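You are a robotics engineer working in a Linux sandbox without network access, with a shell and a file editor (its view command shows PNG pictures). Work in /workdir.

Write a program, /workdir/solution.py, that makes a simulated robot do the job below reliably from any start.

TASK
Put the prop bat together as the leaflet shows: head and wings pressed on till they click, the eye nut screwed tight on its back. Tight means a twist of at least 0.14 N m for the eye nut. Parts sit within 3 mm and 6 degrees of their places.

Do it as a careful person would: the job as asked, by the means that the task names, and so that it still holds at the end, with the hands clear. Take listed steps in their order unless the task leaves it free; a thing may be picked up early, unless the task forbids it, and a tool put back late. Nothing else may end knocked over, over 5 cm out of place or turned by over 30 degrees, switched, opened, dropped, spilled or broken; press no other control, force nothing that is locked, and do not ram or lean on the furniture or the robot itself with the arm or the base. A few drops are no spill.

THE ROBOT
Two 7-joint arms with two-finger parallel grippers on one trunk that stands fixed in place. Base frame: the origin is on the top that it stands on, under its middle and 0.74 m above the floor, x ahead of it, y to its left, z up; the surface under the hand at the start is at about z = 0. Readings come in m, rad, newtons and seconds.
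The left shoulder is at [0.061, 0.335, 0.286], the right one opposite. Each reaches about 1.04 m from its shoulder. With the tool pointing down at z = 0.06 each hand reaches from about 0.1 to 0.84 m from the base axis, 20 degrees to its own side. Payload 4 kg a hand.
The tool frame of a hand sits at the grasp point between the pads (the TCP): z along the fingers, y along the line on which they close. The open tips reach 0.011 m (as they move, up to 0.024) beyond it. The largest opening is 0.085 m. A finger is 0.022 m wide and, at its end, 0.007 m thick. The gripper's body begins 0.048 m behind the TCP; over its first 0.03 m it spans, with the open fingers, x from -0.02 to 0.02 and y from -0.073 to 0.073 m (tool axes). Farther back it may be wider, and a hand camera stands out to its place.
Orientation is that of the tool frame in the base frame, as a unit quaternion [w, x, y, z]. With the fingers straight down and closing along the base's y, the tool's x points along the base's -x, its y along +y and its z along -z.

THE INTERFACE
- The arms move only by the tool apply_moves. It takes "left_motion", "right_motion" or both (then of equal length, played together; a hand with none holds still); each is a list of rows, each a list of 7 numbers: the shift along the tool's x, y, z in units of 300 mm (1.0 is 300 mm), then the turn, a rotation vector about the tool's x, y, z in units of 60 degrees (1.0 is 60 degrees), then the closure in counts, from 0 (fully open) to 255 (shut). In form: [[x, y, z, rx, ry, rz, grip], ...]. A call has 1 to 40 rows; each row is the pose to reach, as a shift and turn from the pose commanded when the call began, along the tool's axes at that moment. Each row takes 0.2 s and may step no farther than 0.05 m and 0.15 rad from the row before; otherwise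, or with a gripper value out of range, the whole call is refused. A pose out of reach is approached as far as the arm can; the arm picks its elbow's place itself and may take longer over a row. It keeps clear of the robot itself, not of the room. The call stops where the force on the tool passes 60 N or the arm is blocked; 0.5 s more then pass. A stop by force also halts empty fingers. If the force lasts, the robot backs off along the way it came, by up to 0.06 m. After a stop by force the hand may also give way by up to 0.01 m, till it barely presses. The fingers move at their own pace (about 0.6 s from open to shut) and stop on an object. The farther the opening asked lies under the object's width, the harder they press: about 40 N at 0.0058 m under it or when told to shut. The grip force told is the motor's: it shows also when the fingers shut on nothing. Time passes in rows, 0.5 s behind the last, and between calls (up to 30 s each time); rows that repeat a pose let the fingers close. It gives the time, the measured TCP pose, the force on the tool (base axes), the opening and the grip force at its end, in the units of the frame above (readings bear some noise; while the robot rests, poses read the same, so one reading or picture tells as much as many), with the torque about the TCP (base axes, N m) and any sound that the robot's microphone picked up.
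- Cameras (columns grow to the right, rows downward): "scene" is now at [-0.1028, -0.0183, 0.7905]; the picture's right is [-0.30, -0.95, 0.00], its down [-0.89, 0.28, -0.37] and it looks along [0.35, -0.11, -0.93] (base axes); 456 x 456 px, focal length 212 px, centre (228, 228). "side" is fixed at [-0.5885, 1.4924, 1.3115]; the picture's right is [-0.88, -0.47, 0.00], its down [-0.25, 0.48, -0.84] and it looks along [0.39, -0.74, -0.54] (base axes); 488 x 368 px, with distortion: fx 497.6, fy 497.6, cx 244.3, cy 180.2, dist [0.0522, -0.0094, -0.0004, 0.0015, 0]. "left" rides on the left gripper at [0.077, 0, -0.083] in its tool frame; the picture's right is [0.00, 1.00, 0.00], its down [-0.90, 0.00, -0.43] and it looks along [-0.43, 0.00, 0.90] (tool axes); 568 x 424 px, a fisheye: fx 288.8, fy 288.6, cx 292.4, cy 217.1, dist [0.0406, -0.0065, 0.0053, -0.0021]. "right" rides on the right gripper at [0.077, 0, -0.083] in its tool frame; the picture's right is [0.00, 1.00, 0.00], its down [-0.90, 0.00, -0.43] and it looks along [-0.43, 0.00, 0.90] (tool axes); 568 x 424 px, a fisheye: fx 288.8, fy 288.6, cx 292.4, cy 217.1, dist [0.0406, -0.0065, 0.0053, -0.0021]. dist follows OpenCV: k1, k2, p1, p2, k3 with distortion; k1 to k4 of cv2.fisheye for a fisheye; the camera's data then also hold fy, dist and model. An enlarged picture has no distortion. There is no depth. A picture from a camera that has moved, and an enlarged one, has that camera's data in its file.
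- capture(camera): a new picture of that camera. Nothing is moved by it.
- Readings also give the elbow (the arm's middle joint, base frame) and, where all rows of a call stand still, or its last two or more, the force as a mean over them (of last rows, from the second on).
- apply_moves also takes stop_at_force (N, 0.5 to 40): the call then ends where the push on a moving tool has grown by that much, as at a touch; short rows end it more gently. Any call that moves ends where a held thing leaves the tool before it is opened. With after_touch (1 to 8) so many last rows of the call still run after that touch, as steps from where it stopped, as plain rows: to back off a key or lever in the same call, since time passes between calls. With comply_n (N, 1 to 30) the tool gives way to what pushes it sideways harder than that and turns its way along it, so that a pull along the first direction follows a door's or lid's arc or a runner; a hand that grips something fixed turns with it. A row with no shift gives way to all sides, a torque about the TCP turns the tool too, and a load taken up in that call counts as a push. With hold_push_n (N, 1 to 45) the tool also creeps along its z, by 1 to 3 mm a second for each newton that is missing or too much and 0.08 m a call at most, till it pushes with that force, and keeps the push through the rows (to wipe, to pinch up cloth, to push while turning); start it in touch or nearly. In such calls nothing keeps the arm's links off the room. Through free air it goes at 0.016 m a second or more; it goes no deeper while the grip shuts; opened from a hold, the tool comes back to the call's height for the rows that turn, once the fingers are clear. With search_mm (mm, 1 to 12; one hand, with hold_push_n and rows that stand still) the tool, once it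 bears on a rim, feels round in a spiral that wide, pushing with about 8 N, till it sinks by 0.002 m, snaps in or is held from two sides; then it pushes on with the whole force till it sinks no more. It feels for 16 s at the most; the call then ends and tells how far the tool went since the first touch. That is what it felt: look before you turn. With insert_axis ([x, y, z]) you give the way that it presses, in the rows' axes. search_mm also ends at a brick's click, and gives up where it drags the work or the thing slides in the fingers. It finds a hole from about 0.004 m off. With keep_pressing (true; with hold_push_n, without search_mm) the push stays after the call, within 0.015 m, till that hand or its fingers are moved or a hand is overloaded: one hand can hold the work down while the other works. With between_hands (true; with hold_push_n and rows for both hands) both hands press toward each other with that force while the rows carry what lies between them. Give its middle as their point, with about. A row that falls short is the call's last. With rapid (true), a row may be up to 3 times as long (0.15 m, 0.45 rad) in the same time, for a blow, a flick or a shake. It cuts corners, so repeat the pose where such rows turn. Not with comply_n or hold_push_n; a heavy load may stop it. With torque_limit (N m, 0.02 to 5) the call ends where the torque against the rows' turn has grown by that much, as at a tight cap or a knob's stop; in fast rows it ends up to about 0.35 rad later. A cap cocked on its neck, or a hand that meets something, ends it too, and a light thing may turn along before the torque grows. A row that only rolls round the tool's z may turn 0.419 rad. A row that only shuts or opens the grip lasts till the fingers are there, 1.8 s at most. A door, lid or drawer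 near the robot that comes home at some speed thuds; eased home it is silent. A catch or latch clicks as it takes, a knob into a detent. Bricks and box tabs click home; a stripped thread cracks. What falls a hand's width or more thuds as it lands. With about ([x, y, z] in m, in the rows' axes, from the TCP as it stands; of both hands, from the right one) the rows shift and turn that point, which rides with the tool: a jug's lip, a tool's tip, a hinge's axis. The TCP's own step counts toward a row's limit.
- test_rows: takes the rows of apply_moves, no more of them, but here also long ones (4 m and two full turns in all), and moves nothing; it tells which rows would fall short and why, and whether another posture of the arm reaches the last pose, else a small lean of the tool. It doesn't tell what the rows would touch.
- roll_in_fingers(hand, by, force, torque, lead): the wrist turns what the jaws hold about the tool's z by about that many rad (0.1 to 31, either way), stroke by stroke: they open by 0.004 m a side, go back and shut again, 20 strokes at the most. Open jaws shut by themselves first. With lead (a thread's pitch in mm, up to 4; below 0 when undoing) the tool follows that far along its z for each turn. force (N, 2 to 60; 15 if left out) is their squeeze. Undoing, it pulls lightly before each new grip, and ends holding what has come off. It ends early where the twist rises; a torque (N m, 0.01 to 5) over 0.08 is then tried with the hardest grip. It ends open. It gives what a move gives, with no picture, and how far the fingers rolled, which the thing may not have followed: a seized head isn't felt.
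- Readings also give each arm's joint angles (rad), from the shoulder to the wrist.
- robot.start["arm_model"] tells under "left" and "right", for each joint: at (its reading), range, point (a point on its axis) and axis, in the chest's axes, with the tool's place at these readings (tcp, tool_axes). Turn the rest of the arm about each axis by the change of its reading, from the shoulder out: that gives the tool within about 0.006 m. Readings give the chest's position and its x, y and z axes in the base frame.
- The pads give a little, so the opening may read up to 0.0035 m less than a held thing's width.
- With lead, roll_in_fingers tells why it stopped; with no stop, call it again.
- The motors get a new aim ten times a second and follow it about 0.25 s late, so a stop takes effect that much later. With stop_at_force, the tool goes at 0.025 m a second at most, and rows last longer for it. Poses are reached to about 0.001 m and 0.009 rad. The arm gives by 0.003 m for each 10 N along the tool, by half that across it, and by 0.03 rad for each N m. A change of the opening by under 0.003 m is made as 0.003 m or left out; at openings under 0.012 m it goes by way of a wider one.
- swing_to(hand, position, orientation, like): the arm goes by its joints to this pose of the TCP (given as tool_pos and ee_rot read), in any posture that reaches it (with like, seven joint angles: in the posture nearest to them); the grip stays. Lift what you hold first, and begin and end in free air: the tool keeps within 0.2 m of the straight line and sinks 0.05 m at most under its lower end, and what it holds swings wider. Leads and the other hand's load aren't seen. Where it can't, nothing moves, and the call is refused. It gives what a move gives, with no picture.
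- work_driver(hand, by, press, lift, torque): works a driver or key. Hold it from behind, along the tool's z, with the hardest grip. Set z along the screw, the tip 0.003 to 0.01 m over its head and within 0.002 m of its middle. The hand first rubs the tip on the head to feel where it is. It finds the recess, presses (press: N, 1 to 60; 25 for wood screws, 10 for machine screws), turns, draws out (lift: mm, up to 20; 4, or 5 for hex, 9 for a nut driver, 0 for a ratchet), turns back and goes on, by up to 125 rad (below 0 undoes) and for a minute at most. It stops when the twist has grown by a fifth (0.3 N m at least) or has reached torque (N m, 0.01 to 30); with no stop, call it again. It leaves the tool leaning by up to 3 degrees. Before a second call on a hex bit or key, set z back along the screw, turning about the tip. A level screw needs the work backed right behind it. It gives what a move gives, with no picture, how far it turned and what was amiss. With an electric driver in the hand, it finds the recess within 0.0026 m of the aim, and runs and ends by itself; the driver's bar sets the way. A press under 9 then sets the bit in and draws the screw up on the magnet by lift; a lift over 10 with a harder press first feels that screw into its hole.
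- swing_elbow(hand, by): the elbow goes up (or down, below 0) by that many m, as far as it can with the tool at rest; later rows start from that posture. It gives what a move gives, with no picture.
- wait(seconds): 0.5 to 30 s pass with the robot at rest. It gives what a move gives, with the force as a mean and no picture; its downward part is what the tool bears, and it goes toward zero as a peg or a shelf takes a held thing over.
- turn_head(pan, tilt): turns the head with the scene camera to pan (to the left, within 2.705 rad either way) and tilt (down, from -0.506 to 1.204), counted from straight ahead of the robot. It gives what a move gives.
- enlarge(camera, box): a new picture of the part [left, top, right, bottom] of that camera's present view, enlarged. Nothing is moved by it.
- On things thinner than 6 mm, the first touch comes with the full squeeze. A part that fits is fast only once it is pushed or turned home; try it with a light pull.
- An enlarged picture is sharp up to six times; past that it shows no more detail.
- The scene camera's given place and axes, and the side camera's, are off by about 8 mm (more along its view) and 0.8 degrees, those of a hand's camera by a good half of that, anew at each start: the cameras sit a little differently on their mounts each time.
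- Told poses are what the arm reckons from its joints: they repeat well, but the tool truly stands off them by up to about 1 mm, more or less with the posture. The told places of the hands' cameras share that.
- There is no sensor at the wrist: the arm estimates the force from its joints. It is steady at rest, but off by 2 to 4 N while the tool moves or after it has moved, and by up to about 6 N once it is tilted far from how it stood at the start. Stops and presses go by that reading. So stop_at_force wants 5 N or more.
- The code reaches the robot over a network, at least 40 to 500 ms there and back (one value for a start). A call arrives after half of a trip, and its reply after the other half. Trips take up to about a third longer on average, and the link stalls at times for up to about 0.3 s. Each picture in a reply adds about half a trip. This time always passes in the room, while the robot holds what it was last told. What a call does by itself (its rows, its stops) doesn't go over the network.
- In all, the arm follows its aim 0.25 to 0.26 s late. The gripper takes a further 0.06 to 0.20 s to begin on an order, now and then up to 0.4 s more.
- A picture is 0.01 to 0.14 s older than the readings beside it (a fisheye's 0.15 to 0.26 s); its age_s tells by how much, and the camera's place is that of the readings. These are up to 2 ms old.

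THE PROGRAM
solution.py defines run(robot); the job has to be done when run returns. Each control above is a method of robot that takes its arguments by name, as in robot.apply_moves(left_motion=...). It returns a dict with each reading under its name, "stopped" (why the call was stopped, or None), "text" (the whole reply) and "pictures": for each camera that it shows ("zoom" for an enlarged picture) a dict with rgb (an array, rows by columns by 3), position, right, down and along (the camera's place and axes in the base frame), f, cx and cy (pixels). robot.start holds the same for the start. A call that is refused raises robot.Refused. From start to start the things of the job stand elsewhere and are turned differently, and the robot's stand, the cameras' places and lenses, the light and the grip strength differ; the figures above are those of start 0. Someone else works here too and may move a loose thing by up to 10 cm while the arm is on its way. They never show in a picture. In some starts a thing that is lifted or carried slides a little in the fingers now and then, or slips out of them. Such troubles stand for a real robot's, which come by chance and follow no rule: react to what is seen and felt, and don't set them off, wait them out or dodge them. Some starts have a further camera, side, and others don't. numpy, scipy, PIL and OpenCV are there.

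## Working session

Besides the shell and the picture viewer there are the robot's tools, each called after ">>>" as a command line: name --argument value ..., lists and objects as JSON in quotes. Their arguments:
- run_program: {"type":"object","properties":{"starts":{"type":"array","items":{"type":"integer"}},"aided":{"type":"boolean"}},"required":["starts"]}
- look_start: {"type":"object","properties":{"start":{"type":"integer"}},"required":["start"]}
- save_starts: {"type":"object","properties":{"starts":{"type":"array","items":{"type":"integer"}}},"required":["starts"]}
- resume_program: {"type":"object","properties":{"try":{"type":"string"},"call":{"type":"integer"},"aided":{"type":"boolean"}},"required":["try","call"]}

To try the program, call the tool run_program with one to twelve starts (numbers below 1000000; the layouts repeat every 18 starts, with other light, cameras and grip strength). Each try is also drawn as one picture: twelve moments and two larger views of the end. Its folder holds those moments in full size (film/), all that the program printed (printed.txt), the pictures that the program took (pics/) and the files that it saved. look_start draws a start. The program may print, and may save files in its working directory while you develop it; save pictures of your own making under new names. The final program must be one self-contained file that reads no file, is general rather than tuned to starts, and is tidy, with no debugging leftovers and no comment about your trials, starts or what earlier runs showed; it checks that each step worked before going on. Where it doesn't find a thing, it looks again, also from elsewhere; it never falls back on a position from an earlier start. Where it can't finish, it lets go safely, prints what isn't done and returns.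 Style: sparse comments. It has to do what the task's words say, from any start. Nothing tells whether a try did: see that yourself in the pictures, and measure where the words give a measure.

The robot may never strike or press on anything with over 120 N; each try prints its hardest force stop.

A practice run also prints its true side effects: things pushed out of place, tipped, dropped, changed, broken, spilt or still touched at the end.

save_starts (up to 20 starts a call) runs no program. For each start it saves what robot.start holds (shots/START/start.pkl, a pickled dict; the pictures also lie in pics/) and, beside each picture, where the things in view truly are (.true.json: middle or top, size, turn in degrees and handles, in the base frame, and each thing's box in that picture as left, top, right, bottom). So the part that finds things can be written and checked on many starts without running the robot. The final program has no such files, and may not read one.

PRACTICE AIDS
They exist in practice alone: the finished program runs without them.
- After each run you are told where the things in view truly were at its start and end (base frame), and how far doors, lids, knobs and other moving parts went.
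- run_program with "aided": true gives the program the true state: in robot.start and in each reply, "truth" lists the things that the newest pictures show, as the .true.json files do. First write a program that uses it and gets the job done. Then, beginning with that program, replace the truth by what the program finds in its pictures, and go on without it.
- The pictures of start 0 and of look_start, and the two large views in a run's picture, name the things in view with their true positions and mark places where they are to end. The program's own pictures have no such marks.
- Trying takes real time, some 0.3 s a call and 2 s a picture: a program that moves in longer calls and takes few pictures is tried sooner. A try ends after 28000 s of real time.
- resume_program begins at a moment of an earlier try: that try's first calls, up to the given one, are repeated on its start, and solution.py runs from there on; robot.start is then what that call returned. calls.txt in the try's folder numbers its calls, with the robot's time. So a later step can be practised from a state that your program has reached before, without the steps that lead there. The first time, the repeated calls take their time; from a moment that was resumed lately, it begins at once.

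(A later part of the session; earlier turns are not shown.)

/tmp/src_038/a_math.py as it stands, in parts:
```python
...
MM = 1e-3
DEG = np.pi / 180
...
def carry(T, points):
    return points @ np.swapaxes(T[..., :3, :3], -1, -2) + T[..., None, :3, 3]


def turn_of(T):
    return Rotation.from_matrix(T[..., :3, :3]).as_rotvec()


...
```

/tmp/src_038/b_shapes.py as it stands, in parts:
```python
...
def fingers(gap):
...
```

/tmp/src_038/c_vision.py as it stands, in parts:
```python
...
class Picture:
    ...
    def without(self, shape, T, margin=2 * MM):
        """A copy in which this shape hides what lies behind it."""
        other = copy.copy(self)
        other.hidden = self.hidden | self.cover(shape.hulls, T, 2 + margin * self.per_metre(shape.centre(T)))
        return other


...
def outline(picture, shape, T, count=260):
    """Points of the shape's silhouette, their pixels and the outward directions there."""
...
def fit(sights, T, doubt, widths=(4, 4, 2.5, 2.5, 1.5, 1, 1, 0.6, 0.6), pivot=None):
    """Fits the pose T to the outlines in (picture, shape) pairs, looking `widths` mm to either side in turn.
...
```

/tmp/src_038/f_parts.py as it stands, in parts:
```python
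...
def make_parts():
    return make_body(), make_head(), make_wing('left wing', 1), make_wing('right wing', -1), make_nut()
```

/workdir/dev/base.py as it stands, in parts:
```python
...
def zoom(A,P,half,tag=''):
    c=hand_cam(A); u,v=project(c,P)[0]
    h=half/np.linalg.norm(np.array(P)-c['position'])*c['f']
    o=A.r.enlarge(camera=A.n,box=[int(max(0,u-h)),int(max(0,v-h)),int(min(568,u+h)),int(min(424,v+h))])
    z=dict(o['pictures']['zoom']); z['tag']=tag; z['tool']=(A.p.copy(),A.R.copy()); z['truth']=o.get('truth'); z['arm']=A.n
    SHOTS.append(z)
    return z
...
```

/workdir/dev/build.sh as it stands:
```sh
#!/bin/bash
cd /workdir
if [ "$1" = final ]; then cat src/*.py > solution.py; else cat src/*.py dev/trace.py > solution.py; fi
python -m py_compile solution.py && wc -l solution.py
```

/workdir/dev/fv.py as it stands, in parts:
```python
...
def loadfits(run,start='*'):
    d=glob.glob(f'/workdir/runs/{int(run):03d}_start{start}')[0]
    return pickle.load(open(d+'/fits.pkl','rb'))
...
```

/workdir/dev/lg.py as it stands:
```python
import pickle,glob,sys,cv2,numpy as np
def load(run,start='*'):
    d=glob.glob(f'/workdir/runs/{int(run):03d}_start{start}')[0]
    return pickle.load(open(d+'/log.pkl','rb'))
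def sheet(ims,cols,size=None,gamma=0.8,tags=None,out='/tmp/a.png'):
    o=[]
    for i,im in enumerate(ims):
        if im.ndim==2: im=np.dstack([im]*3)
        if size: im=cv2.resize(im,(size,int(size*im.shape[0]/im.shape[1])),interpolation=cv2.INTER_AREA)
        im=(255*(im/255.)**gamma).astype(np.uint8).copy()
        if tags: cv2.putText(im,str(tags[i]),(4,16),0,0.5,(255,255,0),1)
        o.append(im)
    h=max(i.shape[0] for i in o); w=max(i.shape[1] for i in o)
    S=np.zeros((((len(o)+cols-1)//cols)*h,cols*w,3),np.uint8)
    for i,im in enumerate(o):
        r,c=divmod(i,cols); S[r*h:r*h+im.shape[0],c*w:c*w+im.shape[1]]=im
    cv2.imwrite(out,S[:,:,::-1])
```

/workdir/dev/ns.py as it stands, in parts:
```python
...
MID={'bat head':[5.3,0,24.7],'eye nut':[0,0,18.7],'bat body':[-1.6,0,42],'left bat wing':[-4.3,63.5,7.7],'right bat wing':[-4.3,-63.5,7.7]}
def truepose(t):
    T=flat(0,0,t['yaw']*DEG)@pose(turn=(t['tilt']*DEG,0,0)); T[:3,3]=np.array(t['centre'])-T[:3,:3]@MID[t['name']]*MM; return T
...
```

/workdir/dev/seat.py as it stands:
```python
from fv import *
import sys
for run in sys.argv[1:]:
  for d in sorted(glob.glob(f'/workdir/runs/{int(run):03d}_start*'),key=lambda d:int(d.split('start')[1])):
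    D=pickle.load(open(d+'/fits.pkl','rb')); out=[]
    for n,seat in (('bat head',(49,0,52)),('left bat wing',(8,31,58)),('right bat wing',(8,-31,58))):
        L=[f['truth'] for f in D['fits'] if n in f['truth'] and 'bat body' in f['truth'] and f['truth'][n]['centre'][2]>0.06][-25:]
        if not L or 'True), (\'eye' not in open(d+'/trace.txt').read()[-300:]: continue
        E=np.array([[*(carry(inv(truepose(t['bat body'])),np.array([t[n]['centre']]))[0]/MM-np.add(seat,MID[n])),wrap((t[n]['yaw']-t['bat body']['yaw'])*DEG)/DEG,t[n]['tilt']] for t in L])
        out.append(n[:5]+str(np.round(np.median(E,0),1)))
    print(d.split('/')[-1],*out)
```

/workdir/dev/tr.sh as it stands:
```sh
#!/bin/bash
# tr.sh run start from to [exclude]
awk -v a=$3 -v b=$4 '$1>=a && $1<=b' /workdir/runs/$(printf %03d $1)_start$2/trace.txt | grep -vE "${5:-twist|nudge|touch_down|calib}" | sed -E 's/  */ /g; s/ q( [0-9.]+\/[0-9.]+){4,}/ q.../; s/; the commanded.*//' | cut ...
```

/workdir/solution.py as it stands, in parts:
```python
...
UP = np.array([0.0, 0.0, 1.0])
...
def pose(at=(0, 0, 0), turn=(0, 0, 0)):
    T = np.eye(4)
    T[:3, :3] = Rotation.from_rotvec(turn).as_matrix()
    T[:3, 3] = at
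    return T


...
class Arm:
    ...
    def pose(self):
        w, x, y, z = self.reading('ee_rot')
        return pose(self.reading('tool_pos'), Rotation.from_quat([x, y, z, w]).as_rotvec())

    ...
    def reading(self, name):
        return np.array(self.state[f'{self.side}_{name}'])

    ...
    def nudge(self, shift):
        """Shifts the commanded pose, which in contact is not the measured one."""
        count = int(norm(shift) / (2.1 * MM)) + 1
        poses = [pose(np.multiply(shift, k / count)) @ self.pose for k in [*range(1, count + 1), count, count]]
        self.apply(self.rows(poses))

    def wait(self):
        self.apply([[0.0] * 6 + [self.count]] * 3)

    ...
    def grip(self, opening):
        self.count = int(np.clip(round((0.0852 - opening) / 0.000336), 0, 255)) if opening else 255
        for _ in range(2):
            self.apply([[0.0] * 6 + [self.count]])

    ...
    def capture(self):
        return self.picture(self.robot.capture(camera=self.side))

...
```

```bash
cd /workdir && dev/tr.sh 38 51 240 330 'twist|calib' | cut -c1-200; awk '$1>=255 && $1<=300' runs/038_start51/moves.txt | cut -c1-120
```

```text
 241 take -> z 37.6 F [ 0.2 -0.2 0.7] gap 37.2 g 35 off [ 0.7 0. -0.4] [-0.2 0.3 -0.2] q3 0.1
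 245 in_hand -> pic 34 q 1.00/0.78 moved [-0.4 -0. 0.2] [-0.1 -0.3 -0.1] err [ 0.3 0.3 -0.3] yaw -0.1 tilt 0.4/1 gap 37.2
 252 line_up -> pic 35 q 0.99/1.00 0.99/1.00 body err [-0.9 -0.5 0.8] yaw -0.6 tilt 0.1/0 off [ 0.2 -0.3 11.8] home z 90.3 z 102.1 F [ 1.3 2.3 -1.9] gap 36.9 g 34
 257 nudge -> [ 0. 0. -9.5] z 98.3 F [0.5 4. 8.3] gap 36.9 g 34
 258 nudge -> [0. 0. 7.5] z 101.4 F [ 1.6 1.4 -1.7] gap 36.9 g 34
 261 nudge -> [ 0. 0. -8.4] z 98.3 F [-0.3 0.5 6.3] gap 36.9 g 34
 262 nudge -> [0. 0. 7.5] z 102.3 F [-0.6 0.5 -3.1] gap 36.9 g 33
 267 nudge -> [ 0. 0. -8.4] z 98.2 F [-0.4 3.3 7.6] gap 36.9 g 34
 268 nudge -> [0. 0. 7.4] z 101.8 F [ 0.9 2.7 -3.2] gap 36.9 g 34
 270 nudge -> [ 0. 0. -8.7] z 96.0 F [2.5 3.5 2.5] gap 36.9 g 34
 270 slip_on -> off [ 2.5 -0.3 5.7]
 271 nudge -> [ 0.9 0.4 -1.5] z 95.5 F [1. 2.5 3.1] gap 36.9 g 34
 272 nudge -> [-0. 0.1 -1.5] z 95.0 F [0.6 3.3 6.4] gap 36.9 g 34
 273 nudge -> [-0.1 0.5 -1.5] z 94.7 F [-0.6 2. 5.8] gap 36.9 g 33
 274 nudge -> [ 0. -0.1 -1.5] z 93.7 F [-0.6 2.8 8. ] gap 36.9 g 34
 275 nudge -> [-0.1 0.4 -1.5] z 93.2 F [0. 1.7 9.6] gap 36.9 g 34
 276 nudge -> [-0.1 0.3 -1.5] z 92.9 F [-0.2 2. 11.5] gap 36.9 g 34
 277 nudge -> [-0.1 0.3 -1.5] z 92.5 F [-0.2 2. 14. ] gap 36.9 g 34
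 278 EVENT apply_moves None ['heard: snap'] [36.9, 52.0]
 278 nudge -> [-0.1 0.4 -1.5] z 89.6 F [ 2.1 -0.1 9.6] gap 36.9 g 34
 279 nudge -> [ 0.5 -2.7 6.8] z 89.6 F [ 2.4 0.4 -0.7] gap 36.9 g 33
 282 step left wing left g0 seat 0
 290 examine -> left wing 0.98 [350.7 -60.2 0.7] y-60 t0 pic 36 q 0.98/1.00 err [ 0.5 -0.8 0.5] yaw -1.1 tilt 0.0/0
 302 take -> z 30.1 F [2.5 0.1 0.2] gap 16.1 g 35 off [-0.7 0. -0.4] [ 0.2 -0.4 -0.4] q3 0.0
 307 in_hand -> pic 37 q 0.83/0.74 moved [ 0.5 0. -0. ] [ 2.2 -1.6 0.5] err [-0.9 -0.9 -1.3] yaw -0.9 tilt 2.8/0 gap 16.1
 311 line_up -> pic 38 q 0.98/0.57 0.99/0.70 body err [-1.3 -0.5 0. ] yaw -0.4 tilt 0.3/0 off [-0.1 -0.1 13.3] home z 87.5 z 100.8 F [0.6 0.7 0.8] gap 16.1 g 35
 312 nudge -> [ 0. 0. -8.8] z 95.9 F [2.9 1.9 6.7] gap 16.1 g 35
 313 nudge -> [0. 0. 7.9] z 99.3 F [ 2.5 1.4 -2. ] gap 16.1 g 35
 315 nudge -> [ 0. 0. -8.3] z 92.9 F [ 1. -1.3 -0.7] gap 16.1 g 35
 315 slip_on -> off [0.7 0.8 5.4]
 316 nudge -> [ 0.7 -0.2 -1.5] z 91.4 F [ 0.3 -0.8 -1.9] gap 16.1 g 34
 317 nudge -> [ 0. -0.2 -1.5] z 90.1 F [1.4 0. 1.4] gap 16.1 g 35
 318 nudge -> [-0.1 0.6 -1.5] z 90.0 F [ 1.8 -1.2 3.1] gap 16.1 g 35
 319 nudge -> [-0.1 0.3 -1.5] z 89.9 F [ 1.4 -0.4 6.5] gap 16.1 g 34
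 320 nudge -> [-0.1 0.6 -1.5] z 89.8 F [ 1.4 -1.4 7.7] gap 16.1 g 34
 321 nudge -> [-0. 0.2 -1.5] z 89.7 F [ 1.3 -1.2 9.2] gap 16.1 g 35
 322 nudge -> [-0.1 0.3 -1.5] z 88.5 F [ 0.9 -0.4 10.3] gap 16.1 g 34
 323 EVENT apply_moves None ['heard: snap'] [16.1, 52.0]
 323 nudge -> [-0. 0.2 -1.5] z 88.1 F [ 3.3 -2.1 11.7] gap 16.1 g 34
 324 nudge -> [ 0.7 -2.6 8.1] z 88.0 F [ 2.3 -0.4 0. ] gap 16.1 g 34
 327 step right wing right g0 seat 0
255 apply l 2 p [ 184.3 -160.2  103. ] F [ 0.7  1.8 -2.1] T [-2.7 -2.2 -1.8] gap 36.9 q [ 1.3  0.7 -0.3  1.7  0.6  0.9 -
256 apply l 2 p [ 183.1 -160.4  104.3] F [ 1.4  2.3 -1.2] T [-3.9  0.  -0.7] gap 36.9 q [ 1.3  0.7 -0.3  1.7  0.6  0.9 -
257 apply l 7 p [ 183.3 -161.1   98.3] F [0.5 4.  8.3] T [-1.8 -0.7  0.1] gap 36.9 q [ 1.3  0.7 -0.3  1.7  0.6  0.9 -0.3
258 apply l 6 p [ 183.3 -160.6  101.4] F [ 1.6  1.4 -1.7] T [-2.2  0.3 -0.8] gap 36.9 q [ 1.3  0.7 -0.3  1.7  0.6  0.9 -
259 apply l 2 p [ 184.7 -159.2  103.7] F [ 1.4  1.2 -2. ] T [-3.   0.5 -1.2] gap 36.9 q [ 1.3  0.7 -0.3  1.7  0.6  0.8 -
260 apply l 2 p [ 184.  -159.   103.2] F [ 0.1  0.6 -0.6] T [-0.5 -1.   0. ] gap 36.9 q [ 1.3  0.7 -0.3  1.7  0.6  0.9 -
261 apply l 7 p [ 183.9 -159.2   98.3] F [-0.3  0.5  6.3] T [-0.4 -1.4  0.1] gap 36.9 q [ 1.3  0.7 -0.3  1.7  0.6  0.8 -
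262 apply l 6 p [ 184.1 -158.4  102.3] F [-0.6  0.5 -3.1] T [-1.1 -3.2  0. ] gap 36.9 q [ 1.3  0.7 -0.3  1.7  0.6  0.9 -
263 apply l 2 p [ 184.2 -162.1  103.3] F [ 0.2  3.7 -1. ] T [-4.9 -1.9 -1.9] gap 36.9 q [ 1.3  0.7 -0.3  1.7  0.6  0.9 -
264 apply l 2 p [ 183.4 -162.   103.6] F [ 0.2  3.  -0.5] T [-4.8 -1.8 -0.5] gap 36.9 q [ 1.3  0.7 -0.3  1.7  0.6  0.9 -
265 apply l 2 p [ 184.3 -162.   103.3] F [ 0.3  2.8 -1. ] T [-4.6 -1.5 -1. ] gap 36.9 q [ 1.3  0.7 -0.3  1.7  0.6  0.9 -
266 apply l 2 p [ 183.3 -161.4  103.2] F [-0.5  1.5  0.1] T [-1.8 -1.4 -0.5] gap 36.9 q [ 1.3  0.7 -0.3  1.7  0.6  0.9 -
267 apply l 7 p [ 183.3 -161.8   98.2] F [-0.4  3.3  7.6] T [-2.1 -1.2 -0.5] gap 36.9 q [ 1.3  0.7 -0.3  1.7  0.6  0.8 -
268 apply l 6 p [ 183.7 -161.4  101.8] F [ 0.9  2.7 -3.2] T [-3.9 -2.1 -1. ] gap 36.9 q [ 1.3  0.7 -0.3  1.7  0.6  0.8 -
269 apply l 2 p [ 185.4 -160.4  103.5] F [-0.1  0.4 -1.5] T [-1.2 -2.5 -0.9] gap 36.9 q [ 1.3  0.7 -0.3  1.7  0.6  0.9 -
270 apply l 7 p [ 186.5 -160.7   96. ] F [2.5 3.5 2.5] T [-3.8  0.  -0.8] gap 36.9 q [ 1.3  0.7 -0.3  1.7  0.6  0.9 -0.3
271 apply l 3 p [ 186.6 -160.6   95.5] F [1.  2.5 3.1] T [-3.4 -1.  -1.4] gap 36.9 q [ 1.3  0.7 -0.3  1.7  0.6  0.8 -0.3
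272 apply l 3 p [ 186.4 -160.8   95. ] F [0.6 3.3 6.4] T [-4.4 -1.5 -1.6] gap 36.9 q [ 1.3  0.7 -0.3  1.7  0.6  0.8 -0.3
273 apply l 3 p [ 186.3 -160.6   94.7] F [-0.6  2.   5.8] T [-5.4 -3.7 -0.9] gap 36.9 q [ 1.3  0.7 -0.3  1.7  0.6  0.8 -
274 apply l 3 p [ 186.4 -161.1   93.7] F [-0.6  2.8  8. ] T [-2.3 -2.2  0.3] gap 36.9 q [ 1.3  0.7 -0.3  1.7  0.6  0.8 -
275 apply l 3 p [ 186.4 -161.    93.2] F [0.  1.7 9.6] T [-1.9 -1.5 -0.1] gap 36.9 q [ 1.3  0.7 -0.3  1.7  0.6  0.8 -0.3
276 apply l 3 p [ 186.4 -161.2   92.9] F [-0.2  2.  11.5] T [-1.8 -0.9 -0.5] gap 36.9 q [ 1.3  0.7 -0.3  1.7  0.6  0.8 -
277 apply l 3 p [ 186.4 -161.    92.5] F [-0.2  2.  14. ] T [-5.5 -1.9 -0.7] gap 36.9 q [ 1.3  0.7 -0.3  1.7  0.6  0.8 -
278 apply l 3 p [ 186.3 -160.7   89.6] F [ 2.1 -0.1  9.6] T [-0.1  1.1  0.3] gap 36.9 q [ 1.3  0.7 -0.3  1.7  0.6  0.8 -
279 apply l 6 p [ 186.5 -160.7   89.6] F [ 2.4  0.4 -0.7] T [-1.1  1.2  0.6] gap 36.9 q [ 1.3  0.7 -0.3  1.7  0.6  0.8 -
280 apply l 1 p [ 186.4 -160.8   89.6] F [ 1.8  0.4 -0.8] T [-0.2  1.5  0.5] gap 52.8 q [ 1.3  0.7 -0.3  1.7  0.6  0.8 -
281 apply l 1 p [ 186.5 -160.7   89.6] F [ 1.8  0.5 -0.8] T [-0.5  1.4  0.4] gap 52.8 q [ 1.3  0.7 -0.3  1.7  0.6  0.8 -
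282 apply l 4 p [ 173.7 -159.2  138.2] F [ 1.1  1.  -2.9] T [-1.5 -1.4 -0.8] gap 52.8 q [ 1.3  0.6 -0.3  1.6  0.6  0.9 -
284 apply l 7 p [  94.7 -169.2  360.4] F [-0.6  1.2  0.7] T [-1.4 -1.7 -1.2] gap 52.8 q [ 1.3  0.5 -0.4  1.1  0.2  1.6 -
285 swing l 0 p [377.8 -40.2 360.7] F [ 0.  -0.2 -1.6] T [-1.2 -1.6  0.3] gap 52.8 q [ 0.9  0.4  0.   1.1 -0.   1.6 -1.4
286 apply l 1 p [377.8 -39.8 359.8] F [ 0.8 -0.6 -1.7] T [-0.2 -0.3  1.1] gap 84.8 q [ 0.9  0.4  0.   1.1 -0.   1.6 -1.4
287 apply l 1 p [377.8 -39.8 359.8] F [ 0.8 -0.6 -1.7] T [-0.1 -0.3  1. ] gap 84.8 q [ 0.9  0.4  0.   1.1 -0.   1.6 -1.4
289 apply l 7 p [376.4 -39.9 100.5] F [ 2.3 -0.4 -0.9] T [ 1.5  2.5 -1.1] gap 84.8 q [ 0.9  0.6 -0.   1.7  0.   0.8 -1.4
291 apply l 1 p [376.6 -40.  100.6] F [ 2.   0.4 -0.7] T [-0.3  1.3 -0.3] gap 32.0 q [ 0.9  0.6 -0.   1.7  0.   0.8 -1.4
292 apply l 1 p [376.6 -40.  100.6] F [ 2.   0.4 -0.7] T [-0.1  1.3 -0.3] gap 32.0 q [ 0.9  0.6 -0.   1.7  0.   0.8 -1.4
294 apply l 2 p [351.5 -60.   69.8] F [ 1.3 -0.9 -2.7] T [0.5 0.4 0.1] gap 32.0 q [ 0.9  0.7  0.   1.7 -0.   0.8 -1.4]
295 apply l 5 p [351.9 -59.8  35.7] F [1.3 0.5 0.8] T [-1.1  1.4  0.4] gap 32.0 q [ 0.9  0.8  0.   1.7 -0.   0.7 -1.4]
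296 apply l 2 p [352.  -59.9  35.9] F [1.3 0.5 0.8] T [-1.   1.6  0.3] gap 32.0 q [ 0.9  0.8  0.   1.7 -0.   0.7 -1.4]
297 apply l 2 p [352.2 -59.7  34.9] F [1.  0.9 0.4] T [-2.8  0.6  0.8] gap 32.0 q [ 0.9  0.8  0.   1.7 -0.   0.7 -1.4]
298 apply l 2 p [350.9 -59.8  36. ] F [ 1.7  0.1 -1.1] T [-0.6  1.3  0.6] gap 32.0 q [ 0.9  0.8  0.   1.7 -0.   0.7 -1.4
299 apply l 2 p [350.9 -59.8  35.9] F [ 1.6  0.1 -1.1] T [-0.7  1.1  0.5] gap 32.0 q [ 0.9  0.8  0.   1.7 -0.   0.7 -1.4
300 apply l 2 p [352.5 -60.1  29.9] F [2.6 0.2 0. ] T [-0.9  2.5  0. ] gap 32.0 q [ 0.9  0.8  0.   1.7  0.   0.7 -1.4]
```

```bash
cd /workdir/dev && python seat.py 37 38
```

```text
037_start36 bat h[0.5 0.5 0.3 0.  0. ] left [-1.  -0.2  0.3  1.   0. ] right[-0.6  0.1  0.3  0.   0. ]
037_start37 bat h[0.6 1.1 0.3 1.  0. ] left [-0.6  0.6  0.3  1.   0. ] right[0.3 0.7 0.3 0.  0. ]
037_start38 bat h[ 0.2 -0.8  0.3  0.   0. ] left [-0.  -1.1  0.3  0.   0. ] right[-0.8 -0.3  0.3 -1.   0. ]
037_start39 bat h[ 0.7  0.5  0.3 -1.   0. ] left [-1.4  0.5  0.3  1.   0. ] right[ 0.2 -0.3  0.3  0.   0. ]
037_start40 bat h[0.4 0.5 0.3 0.  0. ] left [-1.1  0.   0.3  1.   0. ] right[-1.   0.7  0.3  0.   0. ]
037_start41 bat h[ 0.1 -0.   0.3  0.   0. ] left [-0.6  0.7  0.3  0.   0. ] right[-1.   0.6  0.3 -1.   0. ]
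037_start42 bat h[-0.3 -0.3  0.3 -1.   0. ] left [0.2 0.2 0.3 0.  0. ] right[-1.6  0.2  0.3 -1.   0. ]
037_start43 bat h[0.7 0.5 0.3 1.  0. ] left [-0.4  0.2  0.3  0.   0. ] right[-0.7  0.   0.3  0.   0. ]
037_start44 bat h[ 0.  -0.4  0.3  0.   1. ] left [-0.6  0.7  0.3  0.   0. ] right[-1.5  0.6  0.3 -1.   0. ]
038_start45 bat h[0.7 1.1 0.3 0.  0. ] left [-0.7  0.6  0.3  1.   0. ] right[-0.8  0.2  0.3 -1.   0. ]
038_start46 bat h[0.5 0.3 0.3 0.  0. ] left [-0.6 -0.6  0.3  1.   0. ] right[-0.  -0.6  0.3  0.   0. ]
038_start47 bat h[-0.7 -0.5  0.3 -1.   0. ] left [-0.6 -0.4  0.3  0.   0. ] right[-1.5  0.5  0.3 -1.   0. ]
038_start48 bat h[0.2 0.9 0.3 0.  1. ] left [-0.9  0.   0.3  1.   0. ] right[-1.7  0.5  0.3 -1.   0. ]
038_start49 bat h[ 0.3 -0.5  0.3  0.   0. ] left [-1.  -0.2  0.3  0.   0. ] right[-1.  -0.3  0.3  0.   0. ]
038_start50 bat h[0.2 0.8 0.3 1.  0. ] left [-0.8  0.3  0.3  1.   0. ] right[0.5 0.3 0.3 0.  0. ]
038_start51 bat h[-0.9  1.9  1.3  2.   3. ] left [-1.7  0.1  0.3  1.   0. ] right[-0.8 -0.2  0.3  0.   0. ]
038_start52 bat h[0.5 1.1 0.3 1.  0. ] left [-1.3  0.6  0.3  1.   0. ] right[-0.1  0.4  0.3  0.   0. ]
038_start53 bat h[ 1.  -0.4  0.3  0.   0. ] left [0.8 0.  0.3 0.  0. ] right[-0.6 -0.7  0.3 -1.   0. ]
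```

```bash
cd /workdir/dev && python - <<'E'
from fv import *
for run,st in ((38,51),(38,50)):
    D=pickle.load(open(f'/workdir/runs/{run:03d}_start{st}/fits.pkl','rb'))
    last=None
    for f in D['fits']:
        t=f['truth']
        if f['n']==last or 'bat head' not in t or 'bat body' not in t or t['bat head']['centre'][2]<0.06: continue
        last=f['n']
        n='bat head'
        print(st,f['n'],np.round(carry(inv(truepose(t['bat body'])),np.array([t[n]['centre']]))[0]/MM-np.add((49,0,52),MID[n]),1),t[n]['yaw'],t['bat body']['yaw'],t[n]['tilt'],t['bat body']['tilt'],t[n].get('size'))
        if f['n']>520: break
E
cat /workdir/runs/038_start51/printed.txt | tail -30
```

```text
51 245 [-56.8  -1.1  77.3] 175.0 175.0 1 0 [0.036, 0.035, 0.05]
51 246 [-56.8  -1.1  77.3] 175.0 175.0 1 0 [0.036, 0.035, 0.05]
51 290 [-0.8  0.8  1.3] 176.0 175.0 5 0 [0.036, 0.035, 0.05]
51 307 [-0.8  0.8  1.3] 176.0 175.0 5 0 [0.036, 0.035, 0.05]
51 308 [-0.8  0.8  1.3] 176.0 175.0 5 0 [0.036, 0.035, 0.05]
51 336 [-0.7 -0.2  1.3] 176.0 175.0 4 0 [0.036, 0.035, 0.05]
51 352 [-0.7 -0.2  1.3] 176.0 175.0 4 0 [0.036, 0.035, 0.05]
51 353 [-0.7 -0.2  1.3] 176.0 175.0 4 0 [0.036, 0.035, 0.05]
51 382 [-1.7 -0.3  1.3] 176.0 175.0 4 0 [0.036, 0.035, 0.05]
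51 399 [-1.7 -0.3  1.3] 176.0 175.0 4 0 [0.036, 0.035, 0.05]
51 400 [-1.7 -0.3  1.3] 176.0 175.0 4 0 [0.036, 0.035, 0.05]
51 413 [-0.7  0.8  1.3] 176.0 174.0 4 0 [0.036, 0.035, 0.05]
51 421 [-0.7  0.8  1.3] 176.0 174.0 4 0 [0.036, 0.035, 0.05]
51 434 [-0.7  0.8  1.3] 176.0 174.0 4 0 [0.036, 0.035, 0.05]
51 445 [-0.7  0.8  1.3] 176.0 174.0 4 0 [0.036, 0.035, 0.05]
51 454 [-0.7  0.8  1.3] 176.0 174.0 3 0 [0.036, 0.035, 0.05]
51 463 [-0.7  0.8  1.3] 176.0 174.0 3 0 [0.036, 0.035, 0.05]
51 472 [-0.7  0.8  1.3] 176.0 174.0 3 0 [0.036, 0.035, 0.05]
51 485 [-0.7  0.8  1.3] 176.0 174.0 3 0 [0.036, 0.035, 0.05]
51 498 [-0.6 -0.2  1.3] 176.0 174.0 3 0 [0.036, 0.035, 0.05]
51 511 [-0.6 -0.2  1.3] 176.0 174.0 3 0 [0.036, 0.035, 0.05]
51 521 [-0.6 -0.2  1.3] 175.0 174.0 3 0 [0.036, 0.035, 0.05]
50 216 [57.7 -1.2 44.3] -100.0 -99.0 0 0 [0.036, 0.035, 0.05]
50 217 [57.7 -1.2 44.3] -100.0 -99.0 0 0 [0.036, 0.035, 0.05]
50 244 [-0.2 -0.3  0.3] -99.0 -99.0 1 0 [0.036, 0.035, 0.05]
50 258 [-0.2 -0.3  0.3] -99.0 -99.0 1 0 [0.036, 0.035, 0.05]
50 259 [-0.2 -0.3  0.3] -99.0 -99.0 1 0 [0.036, 0.035, 0.05]
50 285 [-0.2 -0.3  0.3] -99.0 -99.0 1 0 [0.036, 0.035, 0.05]
50 303 [-0.2 -0.3  0.3] -99.0 -99.0 1 0 [0.036, 0.035, 0.05]
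50 304 [-0.2 -0.3  0.3] -99.0 -99.0 1 0 [0.036, 0.035, 0.05]
50 338 [-0.2 -0.3  0.3] -99.0 -99.0 1 0 [0.036, 0.035, 0.05]
50 351 [-0.2 -0.3  0.3] -99.0 -99.0 1 0 [0.036, 0.035, 0.05]
50 352 [-0.2 -0.3  0.3] -99.0 -99.0 1 0 [0.036, 0.035, 0.05]
50 369 [-0.2 -0.3  0.3] -99.0 -99.0 0 0 [0.036, 0.035, 0.05]
50 377 [-0.2 -0.3  0.3] -99.0 -99.0 0 0 [0.036, 0.035, 0.05]
50 390 [-0.2  0.7  0.3] -99.0 -100.0 0 0 [0.036, 0.035, 0.05]
50 402 [-0.2  0.7  0.3] -99.0 -100.0 0 0 [0.036, 0.035, 0.05]
50 412 [ 0.  -0.3  0.3] -100.0 -100.0 0 0 [0.036, 0.035, 0.05]
50 425 [ 0.  -0.3  0.3] -100.0 -100.0 0 0 [0.036, 0.035, 0.05]
50 436 [ 0.  -0.3  0.3] -100.0 -100.0 0 0 [0.036, 0.035, 0.05]
50 449 [ 0.  -0.3  0.3] -100.0 -100.0 0 0 [0.036, 0.035, 0.05]
50 462 [ 0.  -0.3  0.3] -100.0 -100.0 0 0 [0.036, 0.035, 0.05]
50 475 [ 0.  -0.3  0.3] -100.0 -100.0 0 0 [0.036, 0.035, 0.05]
50 485 [ 0.  -0.3  0.3] -100.0 -100.0 0 0 [0.036, 0.035, 0.05]
50 497 [-0.   0.7  0.3] -100.0 -101.0 0 0 [0.036, 0.035, 0.05]
50 510 [ 0.  -0.3  0.3] -100.0 -100.0 0 0 [0.036, 0.035, 0.05]
50 512 [ 0.  -0.3  0.3] -100.0 -100.0 0 0 [0.036, 0.035, 0.05]
50 514 [-0.   0.7  0.3] -100.0 -101.0 0 0 [0.036, 0.035, 0.05]
50 516 [ 0.2 -0.3  0.3] -101.0 -101.0 0 0 [0.036, 0.035, 0.05]
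50 518 [1.1 0.4 0.3] -111.0 -112.0 0 0 [0.036, 0.035, 0.05]
50 520 [ 0.2 -0.1  0.3] -121.0 -121.0 0 0 [0.036, 0.035, 0.05]
50 532 [0.2 0.8 0.3] -121.0 -122.0 0 0 [0.036, 0.035, 0.05]
the left arm was held up
The bat is assembled.
```

```bash
cd /workdir && ls runs/038_start51 runs/038_start51/film; ls runs/038_start51/pics | sed -n '30,50p'; sed -n '272,290p' runs/038_start51/calls.txt | cut -c1-150; cat dev/res.py; cat dev/x_res.py | head -30; cat dev/fv.py
```

```text
runs/038_start51:
calls.txt
film
film.png
fits.pkl
moves.txt
pics
printed.txt
snaps.pkl
solution.py
trace.txt

runs/038_start51/film:
00_0s.png
01_47s.png
02_84s.png
03_124s.png
04_175s.png
05_245s.png
06_317s.png
07_458s.png
08_628s.png
09_819s.png
10_908s.png
11_1045s.png
032_right.png
033_zoom.json
033_zoom.png
039_right.json
039_right.png
045_zoom.json
045_zoom.png
049_zoom.json
049_zoom.png
050_zoom.json
050_zoom.png
051_left.json
051_left.png
056_left.json
056_left.png
061_left.json
061_left.png
066_left.json
066_left.png
073_zoom.json
073_zoom.png
272 507.0 s apply_moves
273 508.5 s apply_moves
274 510.0 s apply_moves
275 511.4 s apply_moves
276 512.9 s apply_moves
277 514.4 s apply_moves
278 515.8 s apply_moves
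279 517.9 s apply_moves
280 519.2 s apply_moves
281 520.2 s apply_moves
282 521.9 s apply_moves
283 522.8 s test_rows
284 525.0 s apply_moves
285 529.6 s swing_to
286 531.0 s apply_moves
287 532.1 s apply_moves
288 532.5 s test_rows
289 534.8 s apply_moves
290 535.2 s enlarge
# res.py run start call [extra.py]: builds a solution.py that goes on from the state saved at that call
import sys,glob,pickle,base64,subprocess
subprocess.run(['/workdir/dev/build.sh'])
d=glob.glob(f'/workdir/runs/{int(sys.argv[1]):03d}_start{sys.argv[2]}')[0]
S=pickle.load(open(d+'/snaps.pkl','rb')); print(list(S))
with open('/workdir/solution.py','a') as f:
    f.write(f'\n_RESUME = {base64.b64encode(S[int(sys.argv[3])])!r}\n')
    if len(sys.argv)>4: f.write(open(sys.argv[4]).read())

_r0 = _restore
def _restore(s, r):
    _r0(s, r)
    for a in s.arms: a.state, a.parked = r.start, False; a.count = 255 if a.gap < 0.02 else 0
    for p in s.parts: p.mishaps = np.zeros((2, len(p.grasps)))
    p = s.parts[_LOST]; p.pose = None; s.near = s.body.pose[1, 3]
def _stop(s, *a): s.tight = True; s.let_go(*a[:2])
Job.tighten = _stop
# usage: fv.py run start fitidx... | 'pic:a,b'
import sys,pickle,zlib
from ns import *
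def loadfits(run,start='*'):
    d=glob.glob(f'/workdir/runs/{int(run):03d}_start{start}')[0]
    return pickle.load(open(d+'/fits.pkl','rb'))
def getpic(D,f):
    rgb=cv2.imdecode(D['rgb'][f['pic']],1)
    p=Picture(dict(f['lens'],rgb=rgb),f['camera'])
    p.hidden=np.unpackbits(np.frombuffer(zlib.decompress(f['hidden']),np.uint8))[:rgb.shape[0]*rgb.shape[1]].reshape(rgb.shape[:2])>0
    return p
def show(D,f):
    p=getpic(D,f); im=p.data['rgb'].copy()
    edge=p.hidden^ndimage.binary_erosion(p.hidden); im[edge]=(0,120,255)
    for u in f['uv'].astype(float):
        x,y=np.round(u).astype(int)
        if 0<=y<im.shape[0] and 0<=x<im.shape[1]: im[y:y+2,x:x+2]=(255,0,0) if p.hidden[y,x] else (0,255,0)
    return im
if __name__=='__main__':
    D=loadfits(sys.argv[1],sys.argv[2]); pics=[int(a) for a in sys.argv[3].split(',')]
    fs=[]
    for n in pics:
        c=[f for f in D['fits'] if f['pic']==n]
        fs+= c if len(sys.argv)>4 else [max(c,key=lambda f:f['result'][1])]
    sheet([show(D,f) for f in fs],min(3,len(fs)),size=440,tags=[f"p{f['pic']} {f['result'][1]:.2f}/{f['result'][2]:.2f}" for f in fs])
```

```bash
cd /workdir && cat > dev/x_reseat.py <<'E'

def run(robot):
    a = Arm.__new__(Arm); a.robot, a.side, a.state, a.count, a.clicked = robot, 'left', robot.start, 99, False
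    def tell(tag):
        r = robot.capture(camera='left')
        t = {x['name']: x for x in r['truth']}
        print(tag, [(n, t[n]['centre'], t[n]['yaw'], t[n]['tilt']) for n in ('bat head', 'bat body') if n in t], np.round(a.pose[:3, 3] / MM, 1), a.reading('force'), round(a.gap / MM, 1))
    a.wait(); tell('start')
    robot.enlarge(camera='left', box=[200, 150, 400, 350])
    robot.enlarge(camera='scene', box=[190, 180, 330, 320])
    a.grip(0); tell('gripped')
    for k in range(5):
        a.nudge(-3 * MM * UP); tell('push')
    a.nudge(15 * MM * UP); tell('eased')
    a.grip(0.052); tell('open')
    a.wait(); a.wait(); tell('later')
E
cat src/*.py dev/x_reseat.py > solution.py
```

```text
(no output)
```

>>> resume_program --try "runs/038_start51" --call 281 --aided true

```text
start 51: the program ran to its end; ended at 548 s after 25 calls; force stops 0; side effects: none; picture: runs/039_start51/film.png
truly, at the start (base frame, m): bat body middle [0.245, -0.166, 0.042], turned 175.0 degrees; bat head middle [0.257, 0.097, 0.016], turned 101.0 degrees; left bat wing middle [0.293, -0.002, 0.008], turned -85.0 degrees; right bat wing middle [0.126, 0.152, 0.008], turned -131.0 degrees; eye nut middle [0.326, -0.283, 0.006], turned 35.0 degrees; bat leaflet middle [0.571, -0.157, 0.133], turned -105.0 degrees; small headstone middle [0.33, 0.315, 0.044], turned -90.0 degrees
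truly, at the end (base frame, m): bat body middle [0.245, -0.166, 0.042], turned 175.0 degrees; bat head middle [0.19, -0.161, 0.078], turned 176.0 degrees; left bat wing middle [0.403, -0.024, 0.008], turned -59.0 degrees; right bat wing middle [0.126, 0.152, 0.008], turned -131.0 degrees; eye nut middle [0.43, 0.061, 0.018], turned 61.0 degrees; bat leaflet middle [0.571, -0.157, 0.133], turned -105.0 degrees
start [('bat head', [0.19, -0.162, 0.078], 176.0, 5), ('bat body', [0.245, -0.166, 0.042], 175.0, 0)] [ 186.3 -160.6   89.6] [ 1.8  0.4 -0.9] 52.8
gripped [('bat head', [0.19, -0.162, 0.078], 177.0, 5), ('bat body', [0.245, -0.166, 0.042], 175.0, 0)] [ 186.1 -160.6   89.8] [ 0.4  0.7 -0.1] 36.9
push [('bat head', [0.19, -0.162, 0.078], 177.0, 5), ('bat body', [0.245, -0.166, 0.042], 175.0, 0)] [ 186.  -160.6   89.8] [0.1 2.2 5.2] 36.9
push [('bat head', [0.19, -0.162, 0.078], 177.0, 5), ('bat body', [0.245, -0.166, 0.042], 175.0, 0)] [ 185.9 -160.7   89.6] [-0.6  3.9 10.3] 36.9
push [('bat head', [0.19, -0.162, 0.078], 177.0, 5), ('bat body', [0.245, -0.166, 0.042], 175.0, 0)] [ 185.9 -160.9   89.4] [-2.4  6.1 16.2] 36.9
push [('bat head', [0.19, -0.162, 0.078], 177.0, 5), ('bat body', [0.245, -0.166, 0.042], 175.0, 0)] [ 185.9 -161.    89.3] [-2.2  6.7 21.3] 36.9
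push [('bat head', [0.19, -0.162, 0.078], 177.0, 5), ('bat body', [0.245, -0.166, 0.042], 175.0, 0)] [ 186.2 -161.3   88.9] [-1.5  8.2 25.2] 36.9
eased [('bat head', [0.191, -0.162, 0.078], 176.0, 6), ('bat body', [0.245, -0.166, 0.042], 175.0, 0)] [ 186.6 -161.2   89.1] [ 1.8  0.8 -0.2] 36.9
open [('bat head', [0.19, -0.161, 0.078], 176.0, 4), ('bat body', [0.245, -0.166, 0.042], 175.0, 0)] [ 186.6 -161.2   89.1] [ 1.8  1.1 -0.6] 52.5
later [('bat head', [0.19, -0.161, 0.078], 176.0, 4), ('bat body', [0.245, -0.166, 0.042], 175.0, 0)] [ 186.6 -161.2   89.1] [ 1.8  1.2 -0.6] 52.5
```

```bash
cd /workdir && ls runs/039_start51/pics runs/039_start51/film; cd dev && python - <<'E'
from ns import *
import glob
fs=sorted(glob.glob('/workdir/runs/039_start51/pics/*zoom.png'))
print(fs)
ims=[cv2.imread(f) for f in fs[-2:]]
ims=[cv2.resize(i,(600,600)) for i in ims]
cv2.imwrite('/tmp/a.png',np.hstack(ims))
E
```

```text
runs/039_start51/film:
00_0s.png
01_35s.png
02_64s.png
03_90s.png
04_117s.png
05_149s.png
06_185s.png
07_231s.png
08_298s.png
09_363s.png
10_458s.png
11_548s.png

runs/039_start51/pics:
324_left.json
324_left.png
325_zoom.json
325_zoom.png
326_zoom.json
326_zoom.png
329_left.json
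329_left.png
331_left.json
331_left.png
333_left.json
333_left.png
335_left.json
335_left.png
337_left.json
337_left.png
340_left.json
340_left.png
342_left.json
342_left.png
345_left.json
345_left.png
348_left.json
348_left.png
['/workdir/runs/039_start51/pics/325_zoom.png', '/workdir/runs/039_start51/pics/326_zoom.png']
```

View /tmp/a.png

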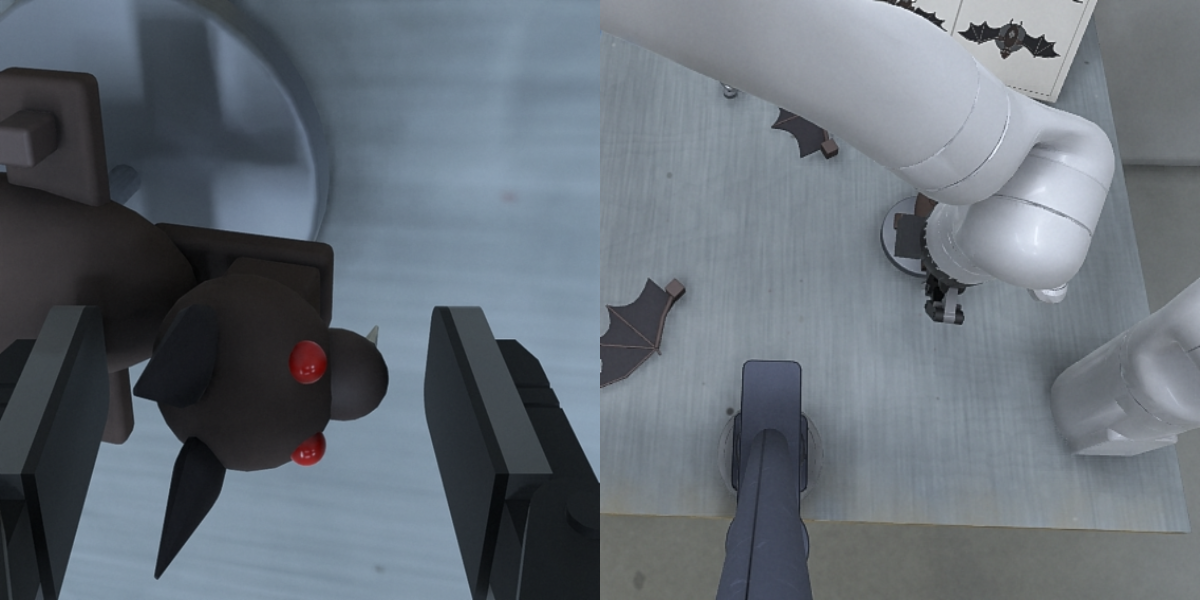

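```bash
cd /workdir/dev && cat ns.py | head -40; python - <<'E'
from fv import *
import json
D=loadfits(38,51)
parts=make_parts(); body,head=parts[:2]
for f in D['fits']:
    if f['pic'] in (34,35): print(f['pic'],f['n'],f['points'],np.round(f['result'][0][:3,3]/MM,1),np.round(turn_of(f['result'][0])/DEG,1),f['result'][1:])
S=pickle.load(open('/workdir/runs/038_start51/snaps.pkl','rb'))
s=pickle.loads(zlib.decompress(S[282]))
cam=s['arms'][0]['camera']; B=s['parts'][0]['pose']
j=json.load(open('/workdir/runs/039_start51/pics/325_zoom.json')); print(j.keys())
rgb=cv2.imread('/workdir/runs/039_start51/pics/325_zoom.png')[...,::-1]
st=s['arms'][0]['state']
w,x,y,z=st['left_ee_rot']; T=pose(st['left_tool_pos'],Rotation.from_quat([x,y,z,w]).as_rotvec())
print(T)
p=Picture(dict(j,rgb=rgb),T@cam).without(fingers(0.0528),T,1.2*MM)
b=fit([(p.without(head.shape,B@head.seat),body.shape)],B,(3,3,1,0.2,0.2,3)); print(b.matched,b.seen,np.round((inv(B)@b.pose)[:3,3]/MM,1),np.round(turn_of(inv(B)@b.pose)/DEG,1))
h=fit([(p,head.shape)],b.pose@head.seat,(3,3,1,6,6,4)); R=inv(b.pose@head.seat)@h.pose
print(h.matched,h.seen,np.round(R[:3,3]/MM,1),np.round(turn_of(R)/DEG,1))
im=rgb.copy()
for sh,P,c in ((head.shape,h.pose,(0,255,0)),(body.shape,b.pose,(255,255,0))):
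    for u in outline(p,sh,P)[1]:
        x,y=np.round(u).astype(int)
        if 0<=y<im.shape[0] and 0<=x<im.shape[1]: im[y:y+2,x:x+2]=c
im=(255*(im/255.)**0.6).astype(np.uint8)
cv2.imwrite('/tmp/a.png',cv2.resize(im[...,::-1],(800,800)))
E
```

```text
import sys,glob
sys.path.insert(0,'/workdir/dev')
from lg import *
for _f in sorted(glob.glob('/workdir/src/*.py')): exec(compile(open(_f).read(),_f,'exec'))
np.set_printoptions(precision=2,suppress=True,linewidth=200)
def toolpose(o,side):
    w,x,y,z=o[side+'_ee_rot']; return pose(o[side+'_tool_pos'],Rotation.from_quat([x,y,z,w]).as_rotvec())
def shots(run,start):
    st,L=load(run,start); last=st; out=[]
    for n,kw,o in L:
        if 'left_tool_pos' in o: last=o
        if n in('capture','enlarge'):
            s=kw['camera']; out.append(dict(kind=n,side=s,box=kw.get('box'),data=list(o['pictures'].values())[0],tool=toolpose(last,s),gap=last[s+'_finger_gap'],truth=o.get('truth')))
    return st,out
MID={'bat head':[5.3,0,24.7],'eye nut':[0,0,18.7],'bat body':[-1.6,0,42],'left bat wing':[-4.3,63.5,7.7],'right bat wing':[-4.3,-63.5,7.7]}
def truepose(t):
    T=flat(0,0,t['yaw']*DEG)@pose(turn=(t['tilt']*DEG,0,0)); T[:3,3]=np.array(t['centre'])-T[:3,:3]@MID[t['name']]*MM; return T
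def draw(pic,shape,T,im=None,col=(0,255,0)):
    im=pic.data['rgb'].copy() if im is None else im
    for u in outline(pic,shape,T)[1]:
        x,y=np.round(u).astype(int)
        if 0<=y<im.shape[0] and 0<=x<im.shape[1]: im[y:y+1+(im.shape[0]>450),x:x+1+(im.shape[0]>450)]=col if not pic.hidden[y,x] else (255,0,0)
    return im
def mapim(h,floor=None):
    im=cv2.applyColorMap(np.clip(h/0.3*255,0,255).astype(np.uint8),cv2.COLORMAP_JET)[:,:,::-1].copy(); im[h==0]=(90,90,90)
    if floor is not None: im[floor&(h==0)]=230
    return np.ascontiguousarray(im[::-1,::-1])
RUNS=[(17,18)]+[(18,s) for s in (19,20,21,22,23,24,25,26,27,30,31,32)]
34 245 552 [ 251.4 -165.1  128.9] [  0.5  -0.2 174.9] (np.float64(0.9962825278810409), 0.7842565597667639)
35 246 630 [ 242.3 -166.5    1. ] [  0.2  -0.  174.5] (np.float64(0.9868073878627969), 1.0)
35 246 630 [ 242.4 -166.4    0.8] [  0.1   0.  174.4] (np.float64(0.9868421052631579), 1.0)
dict_keys(['position', 'right', 'down', 'along', 'f', 'cx', 'cy', 'age_s'])
[[-0.1  -0.96  0.26  0.17]
 [-0.99  0.1  -0.02 -0.16]
 [-0.   -0.26 -0.96  0.14]
 [ 0.    0.    0.    1.  ]]
0.03553299492385787 0.4129979035639413 [-1.5 -0.4 -0.3] [ 0.  -0.   0.5]
0.14893617021276595 1.0 [-0.8  3.4 -0. ] [3.4 2.8 1.8]
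```

View /tmp/a.png

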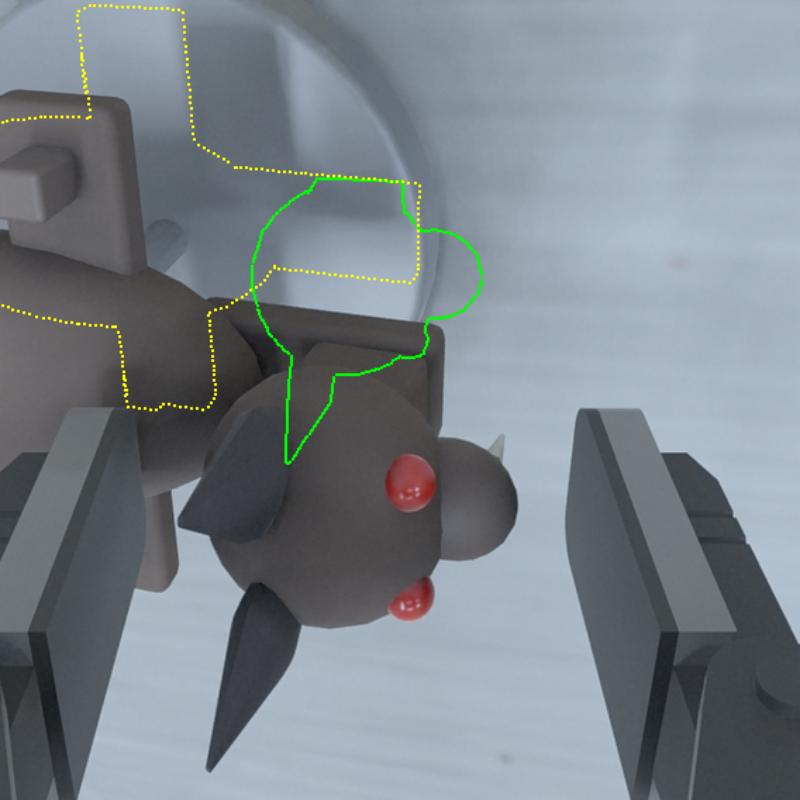

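```bash
cd /workdir/dev && cat > /tmp/t.py <<'E'
from fv import *
import json
parts=make_parts(); body,head=parts[:2]
S=pickle.load(open('/workdir/runs/038_start51/snaps.pkl','rb'))
s=pickle.loads(zlib.decompress(S[282]))
cam=s['arms'][0]['camera']; B=s['parts'][0]['pose']
j=json.load(open('/workdir/runs/039_start51/pics/325_zoom.json'))
rgb=cv2.imread('/workdir/runs/039_start51/pics/325_zoom.png')[...,::-1]
st=s['arms'][0]['state']
w,x,y,z=st['left_ee_rot']; T=pose([0.1863,-0.1606,0.0896],Rotation.from_quat([x,y,z,w]).as_rotvec())
p=Picture(dict(j,rgb=rgb),T@cam).without(fingers(0.0528),T,1.2*MM)
b=fit([(p.without(head.shape,B@head.seat),body.shape)],B,(3,3,1,0.2,0.2,3)); print(b.matched,b.seen,np.round((inv(B)@b.pose)[:3,3]/MM,1),np.round(turn_of(inv(B)@b.pose)/DEG,1))
h=fit([(p,head.shape)],b.pose@head.seat,(3,3,1,6,6,4)); R=inv(b.pose@head.seat)@h.pose
print(h.matched,h.seen,np.round(R[:3,3]/MM,1),np.round(turn_of(R)/DEG,1))
im=rgb.copy()
for sh,P,c in ((head.shape,h.pose,(0,255,0)),(body.shape,b.pose,(255,255,0))):
    for u in outline(p,sh,P)[1]:
        x,y=np.round(u).astype(int)
        if 0<=y<im.shape[0] and 0<=x<im.shape[1]: im[y:y+1,x:x+1]=c
im=(255*(im/255.)**0.6).astype(np.uint8)
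cv2.imwrite('/tmp/a.png',cv2.resize(im[...,::-1],(800,800)))
E
python - < /tmp/t.py
```

```text
0.944954128440367 0.21001926782273603 [-0.  -0.5 -0. ] [ 0.  -0.1 -0.1]
0.7096774193548387 1.0 [1.3 5.9 1.9] [ 9.9 -5.8 -1.7]
```

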